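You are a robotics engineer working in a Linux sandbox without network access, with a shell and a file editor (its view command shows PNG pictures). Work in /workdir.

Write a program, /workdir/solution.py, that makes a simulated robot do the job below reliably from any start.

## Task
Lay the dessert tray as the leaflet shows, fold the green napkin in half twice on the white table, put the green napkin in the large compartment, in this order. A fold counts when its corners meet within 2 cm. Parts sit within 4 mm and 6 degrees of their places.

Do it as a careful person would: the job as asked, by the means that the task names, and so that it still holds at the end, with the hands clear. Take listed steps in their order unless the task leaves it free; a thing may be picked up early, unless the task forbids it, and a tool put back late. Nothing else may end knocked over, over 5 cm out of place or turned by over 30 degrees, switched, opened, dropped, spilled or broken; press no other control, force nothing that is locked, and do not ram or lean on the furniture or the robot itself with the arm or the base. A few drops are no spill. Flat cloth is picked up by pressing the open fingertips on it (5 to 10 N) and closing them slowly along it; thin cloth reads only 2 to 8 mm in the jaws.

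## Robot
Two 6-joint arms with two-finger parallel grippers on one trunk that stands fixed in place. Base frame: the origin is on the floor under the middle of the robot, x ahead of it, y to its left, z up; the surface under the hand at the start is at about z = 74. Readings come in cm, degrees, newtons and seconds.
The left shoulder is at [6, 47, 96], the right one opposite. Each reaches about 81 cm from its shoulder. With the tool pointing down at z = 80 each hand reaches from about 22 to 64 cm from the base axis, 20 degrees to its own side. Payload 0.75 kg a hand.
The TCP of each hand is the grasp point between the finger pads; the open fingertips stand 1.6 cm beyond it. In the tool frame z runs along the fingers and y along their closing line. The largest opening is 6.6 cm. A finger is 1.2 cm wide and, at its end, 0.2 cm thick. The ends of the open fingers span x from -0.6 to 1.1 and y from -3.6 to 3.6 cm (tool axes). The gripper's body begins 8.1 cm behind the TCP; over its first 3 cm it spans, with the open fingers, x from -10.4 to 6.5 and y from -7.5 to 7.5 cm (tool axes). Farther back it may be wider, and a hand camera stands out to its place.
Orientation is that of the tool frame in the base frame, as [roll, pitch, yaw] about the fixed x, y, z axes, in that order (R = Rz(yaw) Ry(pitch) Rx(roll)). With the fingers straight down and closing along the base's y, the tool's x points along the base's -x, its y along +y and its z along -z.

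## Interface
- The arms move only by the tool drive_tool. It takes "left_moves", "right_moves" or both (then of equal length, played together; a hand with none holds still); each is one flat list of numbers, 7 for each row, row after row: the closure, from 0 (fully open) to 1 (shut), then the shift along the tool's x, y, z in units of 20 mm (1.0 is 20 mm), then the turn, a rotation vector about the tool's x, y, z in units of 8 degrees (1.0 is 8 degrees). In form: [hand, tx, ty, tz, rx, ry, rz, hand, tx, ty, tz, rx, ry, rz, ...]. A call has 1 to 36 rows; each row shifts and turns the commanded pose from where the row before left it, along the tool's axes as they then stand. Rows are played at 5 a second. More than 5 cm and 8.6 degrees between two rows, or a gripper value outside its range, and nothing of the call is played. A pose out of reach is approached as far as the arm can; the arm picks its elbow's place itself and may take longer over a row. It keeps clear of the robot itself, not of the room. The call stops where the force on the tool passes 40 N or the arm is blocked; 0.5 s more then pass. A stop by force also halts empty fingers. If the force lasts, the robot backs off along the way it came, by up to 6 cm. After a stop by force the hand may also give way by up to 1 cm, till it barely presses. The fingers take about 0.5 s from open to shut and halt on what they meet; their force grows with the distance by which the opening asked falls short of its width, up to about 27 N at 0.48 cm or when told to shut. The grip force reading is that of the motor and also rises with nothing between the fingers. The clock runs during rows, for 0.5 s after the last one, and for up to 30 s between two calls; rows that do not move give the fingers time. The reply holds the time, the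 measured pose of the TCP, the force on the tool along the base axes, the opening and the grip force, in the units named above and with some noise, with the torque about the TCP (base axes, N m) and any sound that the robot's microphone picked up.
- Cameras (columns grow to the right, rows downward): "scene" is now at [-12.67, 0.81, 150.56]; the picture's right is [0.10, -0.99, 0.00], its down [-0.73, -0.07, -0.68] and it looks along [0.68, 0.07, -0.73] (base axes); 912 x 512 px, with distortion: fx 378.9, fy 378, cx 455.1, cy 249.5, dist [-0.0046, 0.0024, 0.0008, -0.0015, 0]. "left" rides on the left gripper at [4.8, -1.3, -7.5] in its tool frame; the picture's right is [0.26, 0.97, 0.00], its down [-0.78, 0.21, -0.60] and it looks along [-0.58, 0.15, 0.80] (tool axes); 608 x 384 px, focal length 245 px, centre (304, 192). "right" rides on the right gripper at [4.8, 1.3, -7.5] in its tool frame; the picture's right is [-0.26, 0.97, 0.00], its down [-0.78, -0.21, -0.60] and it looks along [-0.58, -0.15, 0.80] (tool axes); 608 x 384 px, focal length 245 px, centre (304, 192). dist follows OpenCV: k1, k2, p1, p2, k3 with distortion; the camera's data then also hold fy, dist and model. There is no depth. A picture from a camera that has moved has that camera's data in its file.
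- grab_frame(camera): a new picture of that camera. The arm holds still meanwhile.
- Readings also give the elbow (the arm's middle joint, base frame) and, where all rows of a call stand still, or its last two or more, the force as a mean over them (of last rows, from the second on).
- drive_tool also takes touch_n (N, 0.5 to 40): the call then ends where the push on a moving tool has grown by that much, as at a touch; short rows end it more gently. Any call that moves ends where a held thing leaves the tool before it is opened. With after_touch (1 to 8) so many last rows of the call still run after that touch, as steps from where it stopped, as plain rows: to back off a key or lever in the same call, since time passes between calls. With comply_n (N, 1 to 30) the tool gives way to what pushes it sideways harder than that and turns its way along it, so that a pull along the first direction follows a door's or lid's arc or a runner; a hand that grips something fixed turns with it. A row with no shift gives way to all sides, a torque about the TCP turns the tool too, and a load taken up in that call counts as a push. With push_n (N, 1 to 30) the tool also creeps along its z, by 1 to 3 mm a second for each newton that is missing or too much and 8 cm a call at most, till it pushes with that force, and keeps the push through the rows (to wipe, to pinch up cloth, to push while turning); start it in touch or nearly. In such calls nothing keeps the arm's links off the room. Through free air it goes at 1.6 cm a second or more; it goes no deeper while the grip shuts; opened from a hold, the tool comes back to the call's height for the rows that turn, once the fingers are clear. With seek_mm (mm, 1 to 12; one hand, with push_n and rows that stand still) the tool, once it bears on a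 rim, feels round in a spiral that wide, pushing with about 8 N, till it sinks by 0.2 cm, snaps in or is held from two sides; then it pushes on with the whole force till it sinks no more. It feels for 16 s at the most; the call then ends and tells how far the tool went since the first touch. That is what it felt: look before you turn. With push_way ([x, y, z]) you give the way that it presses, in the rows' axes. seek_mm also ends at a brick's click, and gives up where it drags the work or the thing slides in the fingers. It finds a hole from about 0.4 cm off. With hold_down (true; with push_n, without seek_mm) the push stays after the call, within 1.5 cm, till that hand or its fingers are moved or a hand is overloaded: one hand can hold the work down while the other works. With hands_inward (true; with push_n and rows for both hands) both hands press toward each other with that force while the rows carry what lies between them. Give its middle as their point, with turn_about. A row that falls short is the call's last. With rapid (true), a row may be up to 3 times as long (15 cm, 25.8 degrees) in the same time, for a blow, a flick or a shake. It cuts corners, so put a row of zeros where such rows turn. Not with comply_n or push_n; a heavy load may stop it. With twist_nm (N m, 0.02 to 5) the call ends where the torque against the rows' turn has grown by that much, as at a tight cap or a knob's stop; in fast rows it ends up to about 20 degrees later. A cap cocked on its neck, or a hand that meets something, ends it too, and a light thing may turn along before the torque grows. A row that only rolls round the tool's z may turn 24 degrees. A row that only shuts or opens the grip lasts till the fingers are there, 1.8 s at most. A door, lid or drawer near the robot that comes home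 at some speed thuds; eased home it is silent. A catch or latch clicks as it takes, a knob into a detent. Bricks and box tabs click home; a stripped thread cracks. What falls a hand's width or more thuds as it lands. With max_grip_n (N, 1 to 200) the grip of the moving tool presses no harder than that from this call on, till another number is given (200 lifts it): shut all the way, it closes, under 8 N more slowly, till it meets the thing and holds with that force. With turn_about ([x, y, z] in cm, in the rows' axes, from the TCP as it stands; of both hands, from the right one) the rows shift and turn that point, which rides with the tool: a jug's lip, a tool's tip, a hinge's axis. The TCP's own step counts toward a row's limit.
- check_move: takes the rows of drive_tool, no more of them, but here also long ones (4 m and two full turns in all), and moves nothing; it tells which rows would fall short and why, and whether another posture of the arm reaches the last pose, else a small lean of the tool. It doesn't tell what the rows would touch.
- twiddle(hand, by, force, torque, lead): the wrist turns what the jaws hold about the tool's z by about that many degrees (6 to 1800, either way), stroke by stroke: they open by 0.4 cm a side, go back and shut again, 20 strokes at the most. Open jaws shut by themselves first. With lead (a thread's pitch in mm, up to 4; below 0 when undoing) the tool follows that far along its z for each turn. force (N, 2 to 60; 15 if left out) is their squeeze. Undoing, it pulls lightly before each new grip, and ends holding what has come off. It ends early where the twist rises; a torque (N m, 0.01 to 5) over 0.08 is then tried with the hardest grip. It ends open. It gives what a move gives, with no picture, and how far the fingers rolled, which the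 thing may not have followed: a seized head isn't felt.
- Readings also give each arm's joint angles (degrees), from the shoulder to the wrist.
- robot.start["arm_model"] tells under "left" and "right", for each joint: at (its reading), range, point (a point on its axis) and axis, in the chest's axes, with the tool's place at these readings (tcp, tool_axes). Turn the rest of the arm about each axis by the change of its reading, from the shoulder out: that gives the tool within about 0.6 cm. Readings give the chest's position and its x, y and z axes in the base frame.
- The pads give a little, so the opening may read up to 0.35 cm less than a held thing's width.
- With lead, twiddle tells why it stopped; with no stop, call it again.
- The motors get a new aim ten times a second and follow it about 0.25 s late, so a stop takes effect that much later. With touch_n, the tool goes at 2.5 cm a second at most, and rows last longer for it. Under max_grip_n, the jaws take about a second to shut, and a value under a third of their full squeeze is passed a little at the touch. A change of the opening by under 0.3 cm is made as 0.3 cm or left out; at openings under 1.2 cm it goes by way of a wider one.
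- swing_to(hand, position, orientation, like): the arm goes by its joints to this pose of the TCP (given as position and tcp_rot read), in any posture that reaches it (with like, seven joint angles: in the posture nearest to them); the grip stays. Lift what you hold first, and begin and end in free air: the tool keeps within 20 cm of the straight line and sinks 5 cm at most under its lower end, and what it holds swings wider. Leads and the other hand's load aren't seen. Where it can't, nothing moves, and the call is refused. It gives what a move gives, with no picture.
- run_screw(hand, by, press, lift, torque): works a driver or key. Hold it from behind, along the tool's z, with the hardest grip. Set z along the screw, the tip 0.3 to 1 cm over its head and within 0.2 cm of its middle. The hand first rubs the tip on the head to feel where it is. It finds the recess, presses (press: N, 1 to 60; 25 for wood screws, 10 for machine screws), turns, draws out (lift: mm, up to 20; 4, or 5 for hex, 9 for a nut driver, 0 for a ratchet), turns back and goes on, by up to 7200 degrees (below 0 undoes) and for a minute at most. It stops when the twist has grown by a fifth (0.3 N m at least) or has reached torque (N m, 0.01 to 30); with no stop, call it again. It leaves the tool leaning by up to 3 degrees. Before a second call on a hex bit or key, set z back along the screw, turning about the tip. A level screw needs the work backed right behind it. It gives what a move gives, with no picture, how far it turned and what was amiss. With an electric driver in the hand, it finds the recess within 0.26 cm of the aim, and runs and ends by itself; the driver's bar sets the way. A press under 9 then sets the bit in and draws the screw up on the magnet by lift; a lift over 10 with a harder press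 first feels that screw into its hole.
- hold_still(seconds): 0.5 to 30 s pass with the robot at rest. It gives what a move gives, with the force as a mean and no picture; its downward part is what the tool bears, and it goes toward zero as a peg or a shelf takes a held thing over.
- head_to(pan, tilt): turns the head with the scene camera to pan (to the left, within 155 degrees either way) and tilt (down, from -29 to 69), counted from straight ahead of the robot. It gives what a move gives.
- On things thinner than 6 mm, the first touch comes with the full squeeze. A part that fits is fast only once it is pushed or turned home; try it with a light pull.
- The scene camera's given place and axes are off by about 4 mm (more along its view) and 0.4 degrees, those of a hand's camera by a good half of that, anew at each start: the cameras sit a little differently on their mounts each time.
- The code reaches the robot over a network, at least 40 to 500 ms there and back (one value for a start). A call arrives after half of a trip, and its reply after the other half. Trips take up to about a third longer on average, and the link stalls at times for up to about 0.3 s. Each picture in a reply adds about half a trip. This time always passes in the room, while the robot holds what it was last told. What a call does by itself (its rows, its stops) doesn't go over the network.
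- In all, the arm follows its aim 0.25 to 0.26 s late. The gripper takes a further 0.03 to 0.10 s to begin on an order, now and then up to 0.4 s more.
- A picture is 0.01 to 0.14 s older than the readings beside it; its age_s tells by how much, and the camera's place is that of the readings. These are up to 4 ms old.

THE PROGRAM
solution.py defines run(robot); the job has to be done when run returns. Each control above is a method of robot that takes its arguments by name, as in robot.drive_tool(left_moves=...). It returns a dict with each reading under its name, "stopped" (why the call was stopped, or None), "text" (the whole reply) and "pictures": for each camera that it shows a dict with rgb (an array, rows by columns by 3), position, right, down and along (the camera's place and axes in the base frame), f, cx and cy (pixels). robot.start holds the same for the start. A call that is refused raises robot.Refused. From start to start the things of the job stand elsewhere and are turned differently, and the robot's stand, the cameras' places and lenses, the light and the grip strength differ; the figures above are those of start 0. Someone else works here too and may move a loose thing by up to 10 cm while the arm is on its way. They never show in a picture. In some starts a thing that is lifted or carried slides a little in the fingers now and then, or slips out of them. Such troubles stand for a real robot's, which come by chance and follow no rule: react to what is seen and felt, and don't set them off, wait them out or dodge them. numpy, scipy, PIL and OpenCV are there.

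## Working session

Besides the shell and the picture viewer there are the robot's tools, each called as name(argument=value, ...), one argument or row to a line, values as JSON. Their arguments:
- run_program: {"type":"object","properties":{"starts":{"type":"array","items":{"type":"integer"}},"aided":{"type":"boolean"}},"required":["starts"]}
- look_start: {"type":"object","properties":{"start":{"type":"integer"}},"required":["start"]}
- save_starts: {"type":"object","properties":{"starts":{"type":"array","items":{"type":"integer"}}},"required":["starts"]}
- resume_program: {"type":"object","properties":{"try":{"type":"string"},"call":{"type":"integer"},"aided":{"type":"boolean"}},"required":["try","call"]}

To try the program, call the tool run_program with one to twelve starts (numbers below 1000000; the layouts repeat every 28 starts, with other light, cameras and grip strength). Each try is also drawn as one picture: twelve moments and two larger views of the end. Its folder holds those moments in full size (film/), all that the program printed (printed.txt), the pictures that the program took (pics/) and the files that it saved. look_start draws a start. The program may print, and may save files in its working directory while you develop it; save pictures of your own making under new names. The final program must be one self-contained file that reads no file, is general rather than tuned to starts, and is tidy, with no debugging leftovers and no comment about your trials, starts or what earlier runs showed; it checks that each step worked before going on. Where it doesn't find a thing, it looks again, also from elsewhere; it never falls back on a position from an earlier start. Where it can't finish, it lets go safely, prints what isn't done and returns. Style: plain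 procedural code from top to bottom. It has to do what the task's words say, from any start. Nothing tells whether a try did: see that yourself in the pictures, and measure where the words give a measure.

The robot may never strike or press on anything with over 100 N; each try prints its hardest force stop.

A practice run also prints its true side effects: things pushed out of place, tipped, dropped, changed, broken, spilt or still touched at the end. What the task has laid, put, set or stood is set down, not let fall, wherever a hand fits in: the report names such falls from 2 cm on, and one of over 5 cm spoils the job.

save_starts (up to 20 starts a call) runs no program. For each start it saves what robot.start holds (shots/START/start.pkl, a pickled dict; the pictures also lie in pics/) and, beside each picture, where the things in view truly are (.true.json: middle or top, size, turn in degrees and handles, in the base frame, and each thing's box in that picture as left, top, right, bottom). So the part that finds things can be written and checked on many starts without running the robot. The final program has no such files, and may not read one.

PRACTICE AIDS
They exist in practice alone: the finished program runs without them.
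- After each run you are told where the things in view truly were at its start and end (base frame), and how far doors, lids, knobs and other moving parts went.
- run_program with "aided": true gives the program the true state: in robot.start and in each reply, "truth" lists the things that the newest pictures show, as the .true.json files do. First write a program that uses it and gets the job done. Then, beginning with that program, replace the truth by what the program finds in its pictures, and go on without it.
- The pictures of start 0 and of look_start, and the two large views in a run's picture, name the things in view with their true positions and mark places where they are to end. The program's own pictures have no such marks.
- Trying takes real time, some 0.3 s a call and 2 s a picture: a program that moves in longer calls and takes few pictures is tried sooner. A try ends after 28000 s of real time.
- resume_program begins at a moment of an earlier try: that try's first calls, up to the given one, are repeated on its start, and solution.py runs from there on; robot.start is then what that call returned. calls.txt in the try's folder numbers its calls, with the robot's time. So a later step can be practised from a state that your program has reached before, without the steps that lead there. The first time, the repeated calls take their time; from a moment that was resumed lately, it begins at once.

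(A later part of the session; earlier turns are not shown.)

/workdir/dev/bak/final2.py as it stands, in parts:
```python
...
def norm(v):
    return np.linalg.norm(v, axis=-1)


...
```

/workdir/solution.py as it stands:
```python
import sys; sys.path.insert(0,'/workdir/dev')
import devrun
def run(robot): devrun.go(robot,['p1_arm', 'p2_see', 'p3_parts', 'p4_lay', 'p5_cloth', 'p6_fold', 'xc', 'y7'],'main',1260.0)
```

run_program(
  starts=[110,0,3,11,12,17,27,5],
  aided=true,
)

```text
start 110: the program ran to its end; ended at 380 s after 141 calls; force stops 0; side effects: dt napkin is still touched; picture: runs/067_start110/film.png
truly, at the start (base frame, cm): dessert tray middle [48.6, -42.6, 75.0], turned -80.0 degrees; mousse glass middle [56.0, -7.5, 77.2], turned -101.0 degrees; cherry middle [62.3, -14.8, 75.0], turned 30.0 degrees; cream jug middle [43.5, -22.3, 76.5], turned 82.0 degrees; jug lid middle [53.3, -18.3, 75.3], turned 59.0 degrees; macaron middle [42.9, -4.4, 75.0], turned 15.0 degrees; small spoon middle [33.9, -18.5, 74.5], turned -46.0 degrees; green napkin middle [55.7, 11.9, 76.1], its own corners [[59.4, 10.2, 74.1], [57.4, 2.2, 75.5], [53.6, 8.5, 76.5], [56.0, 24.5, 74.1]], 19% lying open; white table top [57.5, -5.0, 74.0], turned -90.0 degrees; large compartment top [55.7, -41.4, 74.5], turned -80.0 degrees
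truly, at the end (base frame, cm): dessert tray middle [48.8, -43.4, 75.0], turned -80.0 degrees; mousse glass middle [39.2, -37.9, 77.8], turned -124.0 degrees; cream jug middle [43.5, -22.3, 76.5], turned 82.0 degrees; jug lid middle [53.3, -18.3, 75.3], turned 59.0 degrees; small spoon middle [33.9, -18.5, 74.5], turned -46.0 degrees; green napkin middle [41.7, 22.1, 86.7], its own corners [[45.7, 22.6, 82.2], [36.6, 11.5, 75.0], [37.5, 7.8, 90.7], [46.7, 28.6, 83.7]], 19% lying open; dessert tray leaflet middle [78.4, 3.0, 87.3], turned -89.0 degrees
or('dev time limit')
                                 ^^^^^^^^^^^^^^^^^^^^^^^^^^^^^^^^^^^^
TimeoutError: dev time limit

start 0: the program ran to its end; ended at 436 s after 151 calls; force stops 0; side effects: dt napkin is still touched; picture: runs/067_start0/film.png
truly, at the start (base frame, cm): dessert tray middle [49.9, -26.4, 75.0], turned -95.0 degrees; mousse glass middle [43.3, 8.3, 77.2], turned 62.0 degrees; cherry middle [34.7, 3.6, 75.0], turned -52.0 degrees; cream jug middle [46.9, -6.0, 76.5], turned -125.0 degrees; jug lid middle [55.7, -5.9, 75.3], turned -72.0 degrees; macaron middle [55.5, 1.4, 75.0], turned -144.0 degrees; small spoon middle [28.4, 12.0, 74.5], turned 133.0 degrees; green napkin middle [46.1, 29.7, 76.3], its own corners [[51.5, 28.7, 74.1], [48.9, 20.3, 74.1], [41.5, 24.0, 74.1], [47.7, 41.0, 74.1]], 21% lying open; white table top [52.5, 10.0, 74.0], turned -90.0 degrees; large compartment top [57.1, -27.1, 74.5], turned -95.0 degrees; dessert tray leaflet middle [71.9, 15.4, 87.3], turned -86.0 degrees
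truly, at the end (base frame, cm): dessert tray middle [47.1, -27.2, 75.0], turned -91.0 degrees; mousse glass middle [60.6, 81.1, 77.2], turned 132.0 degrees; cherry middle [48.1, 81.6, 75.0], turned 47.0 degrees; cream jug middle [38.6, -27.6, 77.5], turned -135.0 degrees; jug lid middle [33.0, -18.5, 76.1], turned -65.0 degrees; macaron middle [42.3, 82.4, 75.0], turned -56.0 degrees; small spoon middle [36.2, 79.7, 74.5], turned -121.0 degrees; green napkin middle [37.7, 17.0, 75.5], its own corners [[30.7, 4.5, 74.1], [30.5, 5.0, 74.1], [40.9, 20.3, 74.1], [38.6, 22.4, 75.1]], 28% lying open; white table top [52.5, 10.0, 74.0], turned -90.0 degrees; large compartment top [54.3, -27.3, 74.5], turned -91.0 degrees; dessert tray leaflet middle [71.9, 15.4, 87.3], turned -86.0 degrees
or('dev time limit')
                                 ^^^^^^^^^^^^^^^^^^^^^^^^^^^^^^^^^^^^
TimeoutError: dev time limit

start 3: the program ran to its end; ended at 416 s after 158 calls; force stops 0; side effects: none; picture: runs/067_start3/film.png
truly, at the start (base frame, cm): dessert tray middle [44.5, -46.2, 75.0], turned -172.0 degrees; mousse glass middle [37.2, -13.5, 77.2], turned -76.0 degrees; cherry middle [57.5, 0.5, 75.0], turned -68.0 degrees; cream jug middle [52.5, -15.9, 76.5], turned -86.0 degrees; jug lid middle [45.6, -8.8, 75.3], turned -26.0 degrees; macaron middle [54.4, -5.7, 75.0], turned -67.0 degrees; small spoon middle [35.8, -2.4, 74.5], turned 69.0 degrees; green napkin middle [51.3, 13.0, 76.2], its own corners [[56.7, 10.4, 74.1], [50.6, 3.6, 74.6], [45.9, 7.7, 76.0], [56.3, 22.3, 74.1]], 21% lying open; white table top [57.5, -5.0, 74.0], turned -90.0 degrees; large compartment top [45.5, -53.4, 74.5], turned -172.0 degrees
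truly, at the end (base frame, cm): dessert tray middle [43.6, -56.3, 75.0], turned -98.0 degrees; mousse glass middle [36.1, -48.4, 77.8], turned -29.0 degrees; cherry middle [48.5, 81.6, 75.0], turned 14.0 degrees; cream jug middle [35.3, -55.6, 77.6], turned -46.0 degrees; jug lid middle [29.6, -46.3, 76.4], turned 33.0 degrees; macaron middle [34.0, -62.4, 75.6], turned -24.0 degrees; small spoon middle [29.1, -52.4, 75.4], turned 106.0 degrees; green napkin middle [41.3, 17.2, 75.3], its own corners [[46.2, 34.3, 75.5], [38.0, 18.3, 74.1], [42.9, 8.7, 74.1], [40.4, 6.5, 75.8]], 30% lying open; white table top [57.5, -5.0, 74.0], turned -90.0 degrees; large compartment top [50.8, -57.3, 74.5], turned -98.0 degrees; dessert tray leaflet middle [76.5, -10.0, 87.3], turned -87.0 degrees
truly, parts that move: light switch rocker turns from -7 (shut) to 7 (open) degrees: 7 at the start, 7 to 7 on the way, 7 at the end
or('dev time limit')
                                 ^^^^^^^^^^^^^^^^^^^^^^^^^^^^^^^^^^^^
TimeoutError: dev time limit

start 11: the program ran to its end; ended at 375 s after 139 calls; force stops 0; side effects: dt napkin is still touched; picture: runs/067_start11/film.png
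truly, at the start (base frame, cm): dessert tray middle [48.8, -26.7, 75.0], turned -87.0 degrees; mousse glass middle [45.8, -2.3, 77.2], turned 101.0 degrees; cherry middle [44.2, 12.3, 75.0], turned -165.0 degrees; cream jug middle [30.0, -7.7, 76.5], turned -40.0 degrees; jug lid middle [53.2, 8.9, 75.3], turned -34.0 degrees; macaron middle [38.4, 12.9, 75.0], turned -148.0 degrees; small spoon middle [26.8, 12.5, 74.5], turned 105.0 degrees; green napkin middle [38.7, 30.9, 76.1], its own corners [[44.1, 32.4, 74.1], [42.3, 23.4, 74.5], [34.7, 23.1, 75.9], [40.3, 42.7, 74.1]], 21% lying open; white table top [52.5, 10.0, 74.0], turned -90.0 degrees; large compartment top [56.0, -26.3, 74.5], turned -87.0 degrees; dessert tray leaflet middle [71.2, 11.6, 87.3], turned -90.0 degrees
truly, at the end (base frame, cm): dessert tray middle [43.9, -29.3, 75.0], turned -93.0 degrees; mousse glass middle [35.8, -23.2, 77.8], turned 27.0 degrees; cherry middle [48.8, 81.2, 75.0], turned -81.0 degrees; cream jug middle [35.7, -35.7, 76.8], turned -83.0 degrees; jug lid middle [54.1, 80.6, 75.3], turned 49.0 degrees; macaron middle [43.2, 81.2, 75.0], turned -55.0 degrees; green napkin middle [40.0, 16.6, 75.3], its own corners [[34.6, 20.3, 74.1], [45.5, 34.6, 76.0], [30.5, 10.7, 74.1], [38.6, 0.1, 74.1]], 37% lying open; white table top [52.5, 10.0, 74.0], turned -90.0 degrees; dessert tray leaflet middle [71.2, 11.6, 87.3], turned -90.0 degrees
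or('dev time limit')
                                 ^^^^^^^^^^^^^^^^^^^^^^^^^^^^^^^^^^^^
TimeoutError: dev time limit

start 12: the program ran to its end; ended at 356 s after 141 calls; force stops 0; side effects: dt napkin is still touched; picture: runs/067_start12/film.png
truly, at the start (base frame, cm): dessert tray middle [48.6, -44.9, 75.0], turned 87.0 degrees; mousse glass middle [56.5, -23.8, 77.2], turned 156.0 degrees; cherry middle [41.3, -18.8, 75.0], turned 5.0 degrees; cream jug middle [45.4, -10.5, 76.5], turned -75.0 degrees; jug lid middle [54.6, -11.4, 75.3], turned 97.0 degrees; macaron middle [44.6, 0.7, 75.0], turned 97.0 degrees; small spoon middle [30.1, -0.8, 74.5], turned 48.0 degrees; green napkin middle [47.4, 19.9, 76.3], its own corners [[51.2, 16.8, 74.1], [44.4, 11.3, 74.3], [41.4, 16.1, 74.1], [56.3, 30.2, 74.1]], 22% lying open; white table top [52.5, 0.0, 74.0], turned -90.0 degrees; large compartment top [41.4, -44.5, 74.5], turned 87.0 degrees; dessert tray leaflet middle [75.0, 1.5, 87.3], turned -90.0 degrees
truly, at the end (base frame, cm): dessert tray middle [52.3, -44.9, 75.0], turned 87.0 degrees; mousse glass middle [56.5, -23.8, 77.2], turned 156.0 degrees; cherry middle [41.3, -18.8, 75.0], turned 5.0 degrees; cream jug middle [60.7, -44.9, 77.1], turned -114.0 degrees; jug lid middle [66.4, -54.1, 76.1], turned 54.0 degrees; macaron middle [42.0, 82.2, 75.0], turned -168.0 degrees; small spoon middle [68.7, -46.8, 76.1], turned -14.0 degrees; green napkin middle [43.8, 3.1, 74.5], its own corners [[51.4, -4.5, 74.3], [51.7, -4.7, 74.2], [51.6, -4.3, 74.1], [51.8, -4.2, 74.4]], 26% lying open; white table top [52.5, 0.0, 74.0], turned -90.0 degrees; large compartment top [45.1, -44.6, 74.5], turned 87.0 degrees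; dessert tray leaflet middle [75.0, 1.5, 87.3], turned -90.0 degrees
or('dev time limit')
                                 ^^^^^^^^^^^^^^^^^^^^^^^^^^^^^^^^^^^^
TimeoutError: dev time limit

start 17: the program ran to its end; ended at 428 s after 143 calls; force stops 0; side effects: dt napkin is still touched; picture: runs/067_start17/film.png
truly, at the start (base frame, cm): dessert tray middle [55.3, -23.9, 75.0], turned -102.0 degrees; mousse glass middle [59.4, -3.7, 77.2], turned 20.0 degrees; cherry middle [62.2, 9.9, 75.0], turned 58.0 degrees; cream jug middle [49.5, -0.5, 76.5], turned 26.0 degrees; jug lid middle [53.8, 17.8, 75.3], turned 37.0 degrees; macaron middle [40.8, 14.8, 75.0], turned 160.0 degrees; small spoon middle [34.4, 1.0, 74.5], turned -145.0 degrees; green napkin middle [56.1, 34.4, 76.1], its own corners [[60.9, 31.5, 74.1], [54.0, 25.0, 74.4], [50.1, 30.8, 76.0], [64.8, 43.4, 74.1]], 21% lying open; white table top [57.5, 15.0, 74.0], turned -90.0 degrees; large compartment top [62.4, -25.4, 74.5], turned -102.0 degrees; dessert tray leaflet middle [76.0, 17.2, 87.3], turned -89.0 degrees
truly, at the end (base frame, cm): dessert tray middle [50.8, -27.6, 75.0], turned -109.0 degrees; mousse glass middle [44.9, -18.1, 77.8], turned 4.0 degrees; cream jug middle [42.5, -25.2, 77.1], turned 4.0 degrees; macaron middle [42.7, 82.5, 75.0], turned -112.0 degrees; small spoon middle [38.7, 80.4, 74.5], turned -39.0 degrees; green napkin middle [56.4, 13.1, 74.8], its own corners [[49.9, 20.8, 74.1], [56.7, 34.1, 74.7], [43.1, 4.9, 74.9], [54.0, -3.5, 74.1]], 47% lying open; white table top [57.5, 15.0, 74.0], turned -90.0 degrees; large compartment top [57.6, -30.0, 74.5], turned -109.0 degrees; dessert tray leaflet middle [76.0, 17.2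, 87.3], turned -89.0 degrees
or('dev time limit')
                                 ^^^^^^^^^^^^^^^^^^^^^^^^^^^^^^^^^^^^
TimeoutError: dev time limit

start 27: the program ran to its end; ended at 356 s after 134 calls; force stops 1, the hardest at 40 N; side effects: dt napkin is still touched; picture: runs/067_start27/film.png
truly, at the start (base frame, cm): dessert tray middle [48.1, -41.1, 75.0], turned -94.0 degrees; mousse glass middle [32.4, -10.1, 77.2], turned 9.0 degrees; cherry middle [53.5, -1.4, 75.0], turned 46.0 degrees; cream jug middle [45.7, -19.4, 76.5], turned 136.0 degrees; jug lid middle [61.3, -13.3, 75.3], turned -58.0 degrees; macaron middle [59.7, 0.7, 75.0], turned -162.0 degrees; small spoon middle [37.9, 5.8, 74.5], turned 12.0 degrees; green napkin middle [54.4, 22.0, 76.2], its own corners [[60.3, 20.1, 74.1], [53.7, 12.6, 74.4], [49.4, 17.0, 74.2], [60.0, 33.4, 74.1]], 22% lying open; white table top [57.5, 5.0, 74.0], turned -90.0 degrees; large compartment top [55.4, -41.5, 74.5], turned -94.0 degrees
truly, at the end (base frame, cm): dessert tray middle [48.4, -40.5, 75.0], turned -94.0 degrees; mousse glass middle [40.6, -32.8, 77.8], turned -23.0 degrees; cherry middle [33.2, -48.1, 75.6], turned 1.0 degrees; cream jug middle [39.8, -40.4, 77.1], turned 116.0 degrees; jug lid middle [33.7, -39.1, 75.9], turned 42.0 degrees; small spoon middle [35.2, 84.1, 74.5], turned 101.0 degrees; green napkin middle [41.2, 14.9, 75.4], its own corners [[31.0, 8.6, 74.1], [48.5, 33.9, 74.2], [36.0, 7.5, 74.7], [36.6, 3.7, 74.1]], 27% lying open; white table top [57.5, 5.0, 74.0], turned -90.0 degrees; dessert tray leaflet middle [79.2, 1.3, 87.3], turned -89.0 degrees
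or('dev time limit')
                                 ^^^^^^^^^^^^^^^^^^^^^^^^^^^^^^^^^^^^
TimeoutError: dev time limit

start 5: the program ran to its end; ended at 431 s after 167 calls; force stops 0; side effects: dt napkin is still touched; picture: runs/067_start5/film.png
truly, at the start (base frame, cm): dessert tray middle [57.8, -28.3, 75.0], turned 75.0 degrees; mousse glass middle [38.1, 0.0, 77.2], turned -117.0 degrees; cherry middle [53.2, -8.0, 75.0], turned -3.0 degrees; cream jug middle [48.7, 4.9, 76.5], turned -57.0 degrees; jug lid middle [41.8, 10.9, 75.3], turned -10.0 degrees; macaron middle [37.3, -8.0, 75.0], turned -42.0 degrees; small spoon middle [25.5, 1.1, 74.5], turned 124.0 degrees; green napkin middle [46.5, 28.4, 76.2], its own corners [[50.8, 26.1, 74.1], [45.1, 19.0, 74.1], [39.9, 27.9, 74.1], [50.4, 42.4, 74.1]], 20% lying open; white table top [52.5, 10.0, 74.0], turned -90.0 degrees; large compartment top [50.8, -26.5, 74.5], turned 75.0 degrees
truly, at the end (base frame, cm): dessert tray middle [57.2, -30.2, 75.0], turned 75.0 degrees; mousse glass middle [64.7, 77.8, 77.2], turned -13.0 degrees; cherry middle [67.5, -28.8, 75.6], turned -24.0 degrees; cream jug middle [59.2, 81.2, 76.5], turned 16.0 degrees; jug lid middle [52.4, 81.9, 75.3], turned 73.0 degrees; macaron middle [59.2, -27.4, 75.6], turned -71.0 degrees; small spoon middle [36.1, 82.2, 74.5], turned -179.0 degrees; green napkin middle [43.6, 12.4, 74.3], its own corners [[51.1, 28.7, 74.1], [50.9, -4.4, 74.1], [51.3, -3.8, 74.2], [51.7, 29.2, 74.2]], 48% lying open; white table top [52.5, 10.0, 74.0], turned -90.0 degrees; dessert tray leaflet middle [68.8, 15.8, 87.3], turned -86.0 degrees
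or('dev time limit')
                                 ^^^^^^^^^^^^^^^^^^^^^^^^^^^^^^^^^^^^
TimeoutError: dev time limit
```

```bash
cd /workdir/dev; python build.py; cmp ../solution.py bak/final2.py && echo same; grep -n "^PATIENCE\|^import\|^from" ../solution.py; grep -nci "truth\|pickle\|devrun\|note(\|snapshot\| open(" ../solution.py; grep -h "differ" ../runs/067_start110/out.txt | awk '{printf "%s ",$3}'; echo; grep -h "WAVY\|RAGGED\|## square\|STOP" ../runs/067_start12/out.txt ../runs/067_start27/out.txt | cut -c1-120; timeout 20 python - <<'EOF'
import runpy,numpy as np
g=runpy.run_path('/workdir/solution.py');P=g['PARTS']
E={101:((53.9,-24.8,-95),(46.1,-17.1),(45.9,-17.1),(45.3,-24.7),(45.3,-24.7),(44.8,-31.5),(38.9,-23.8)),
102:((40.9,-35.4,-95),(33.1,-27.7),(33,-27.6),(32.3,-35.1),(32.3,-35),(31.6,-41.8),(26,-33.9)),
103:((41.9,-35.7,-180),(49,-27.2),(49,-27),(41.5,-27.1),(41.5,-27.2),(34.6,-27),(42.1,-20.3)),
104:((49.3,-33.7,-91),(41,-26.5),(41,-26.6),(40.8,-34.1),(40.8,-34.2),(40.7,-40.9),(34.2,-33.2)),
105:((42.8,-41.3,-99),(35.6,-33),(35.4,-33.1),(34.4,-40.5),(34.4,-40.6),(33.3,-47.2),(28,-39)),
106:((52.1,-37.5,-98),(44.7,-29.2),(44.8,-29.4),(43.7,-36.8),(43.7,-36.8),(42.6,-43.6),(37.3,-35.4)),
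107:((58.1,-38.2,80),(65.2,-46.6),(65.3,-46.5),(66.4,-39.1),(66.3,-39.2),(67.4,-32.5),(72.6,-40.6)),
108:((48.4,-27.4,-89),(39.9,-20.5),(40,-20.5),(40,-28),(40,-28.1),(40.1,-34.8),(33.4,-27.4)),
109:((48.8,-42,-98),(41.4,-34),(41.2,-33.9),(40.3,-41.4),(40.3,-41.5),(39.3,-48),(34,-39.9)),
110:((48.6,-42.6,-80),(39,-37.1),(38.9,-37.1),(40.3,-44.7),(40.3,-44.7),(41.6,-51.4),(33.7,-45.3)),
111:((48.1,-41.1,-94),(40.1,-33.5),(40,-33.5),(39.7,-41.1),(39.7,-41.1),(39.3,-48),(33.3,-40)),
112:((50,-26.5,-96),(42.2,-18.7),(42.2,-18.7),(41.5,-26.2),(41.5,-26.2),(40.8,-33),(35.2,-24.8))}
for s,(t,*q) in E.items():
    print(s,[round(float(np.linalg.norm(g['from_tray'](P[g[n]]['place'],np.array(t,float))[:2]-p)),2) for n,p in zip(('GLASS','GLASS','JUG','JUG','MACARON','SPOON'),q)])
for s,K in {101:[[55.7,-14.6,77],[55.1,-15.4,75.1],[56.6,-14.3,75.9],[56.6,-14.5,75.2]],103:[[51.9,-36.4,74.7],[50.6,-36.3,74.8],[51.7,-36.4,75],[50.9,-36.2,74.9]],104:[[49.3,-23.5,76],[49.1,-22.9,75.6],[48.9,-24.8,75.6],[51.3,-33.1,74.8]],111:[[49.3,-30.9,74.7],[49.2,-31.1,75.2],[49.1,-30.9,75.4],[47.9,-31.8,75.1]],112:[[52.3,-15.9,76.1],[52.3,-15.9,75.2],[51.1,-16.4,76.3],[51.5,-16.3,76.3]]}.items():
    K=np.array(K);print(s,'gap',np.linalg.norm(K[:,None]-K,axis=2).max().round(2))
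EOF
```

```text
unused ['run']
2328 lines, longest 134
same
5:import itertools
6:import time
8:import cv2
9:import numpy as np
10:from scipy import ndimage
11:from scipy.optimize import least_squares
12:from scipy.spatial.transform import Rotation
1492:PATIENCE = 24500                                # seconds on the wall clock after which the napkin is not spread out again
0
0.9 0.25 1.25 0.79 0.75 0.79 1.0 
134 RAGGED left 1.34 0.8
135 RAGGED right 0.81 0.6
  STOP 29 quick_start>move>follow>drive stopped in row 28 (left hand): the force on the tool passed its limit at 40 N (t
101 [0.08, 0.12, 0.16, 0.16, 0.08, 0.31]
102 [0.08, 0.09, 0.09, 0.17, 0.28, 0.2]
103 [0.1, 0.21, 0.13, 0.1, 0.21, 0.45]
104 [0.11, 0.11, 0.06, 0.15, 0.07, 0.26]
105 [0.13, 0.09, 0.1, 0.17, 0.11, 0.05]
106 [0.19, 0.16, 0.11, 0.11, 0.05, 0.06]
107 [0.08, 0.08, 0.2, 0.28, 0.39, 0.34]
108 [0.15, 0.25, 0.12, 0.12, 0.17, 0.26]
109 [0.13, 0.14, 0.09, 0.19, 0.15, 0.06]
110 [0.09, 0.13, 0.13, 0.13, 0.11, 0.16]
111 [0.03, 0.09, 0.16, 0.16, 0.24, 0.17]
112 [0.08, 0.08, 0.1, 0.1, 0.06, 0.18]
101 gap 2.15
103 gap 1.31
104 gap 10.47
111 gap 1.71
112 gap 1.7
```

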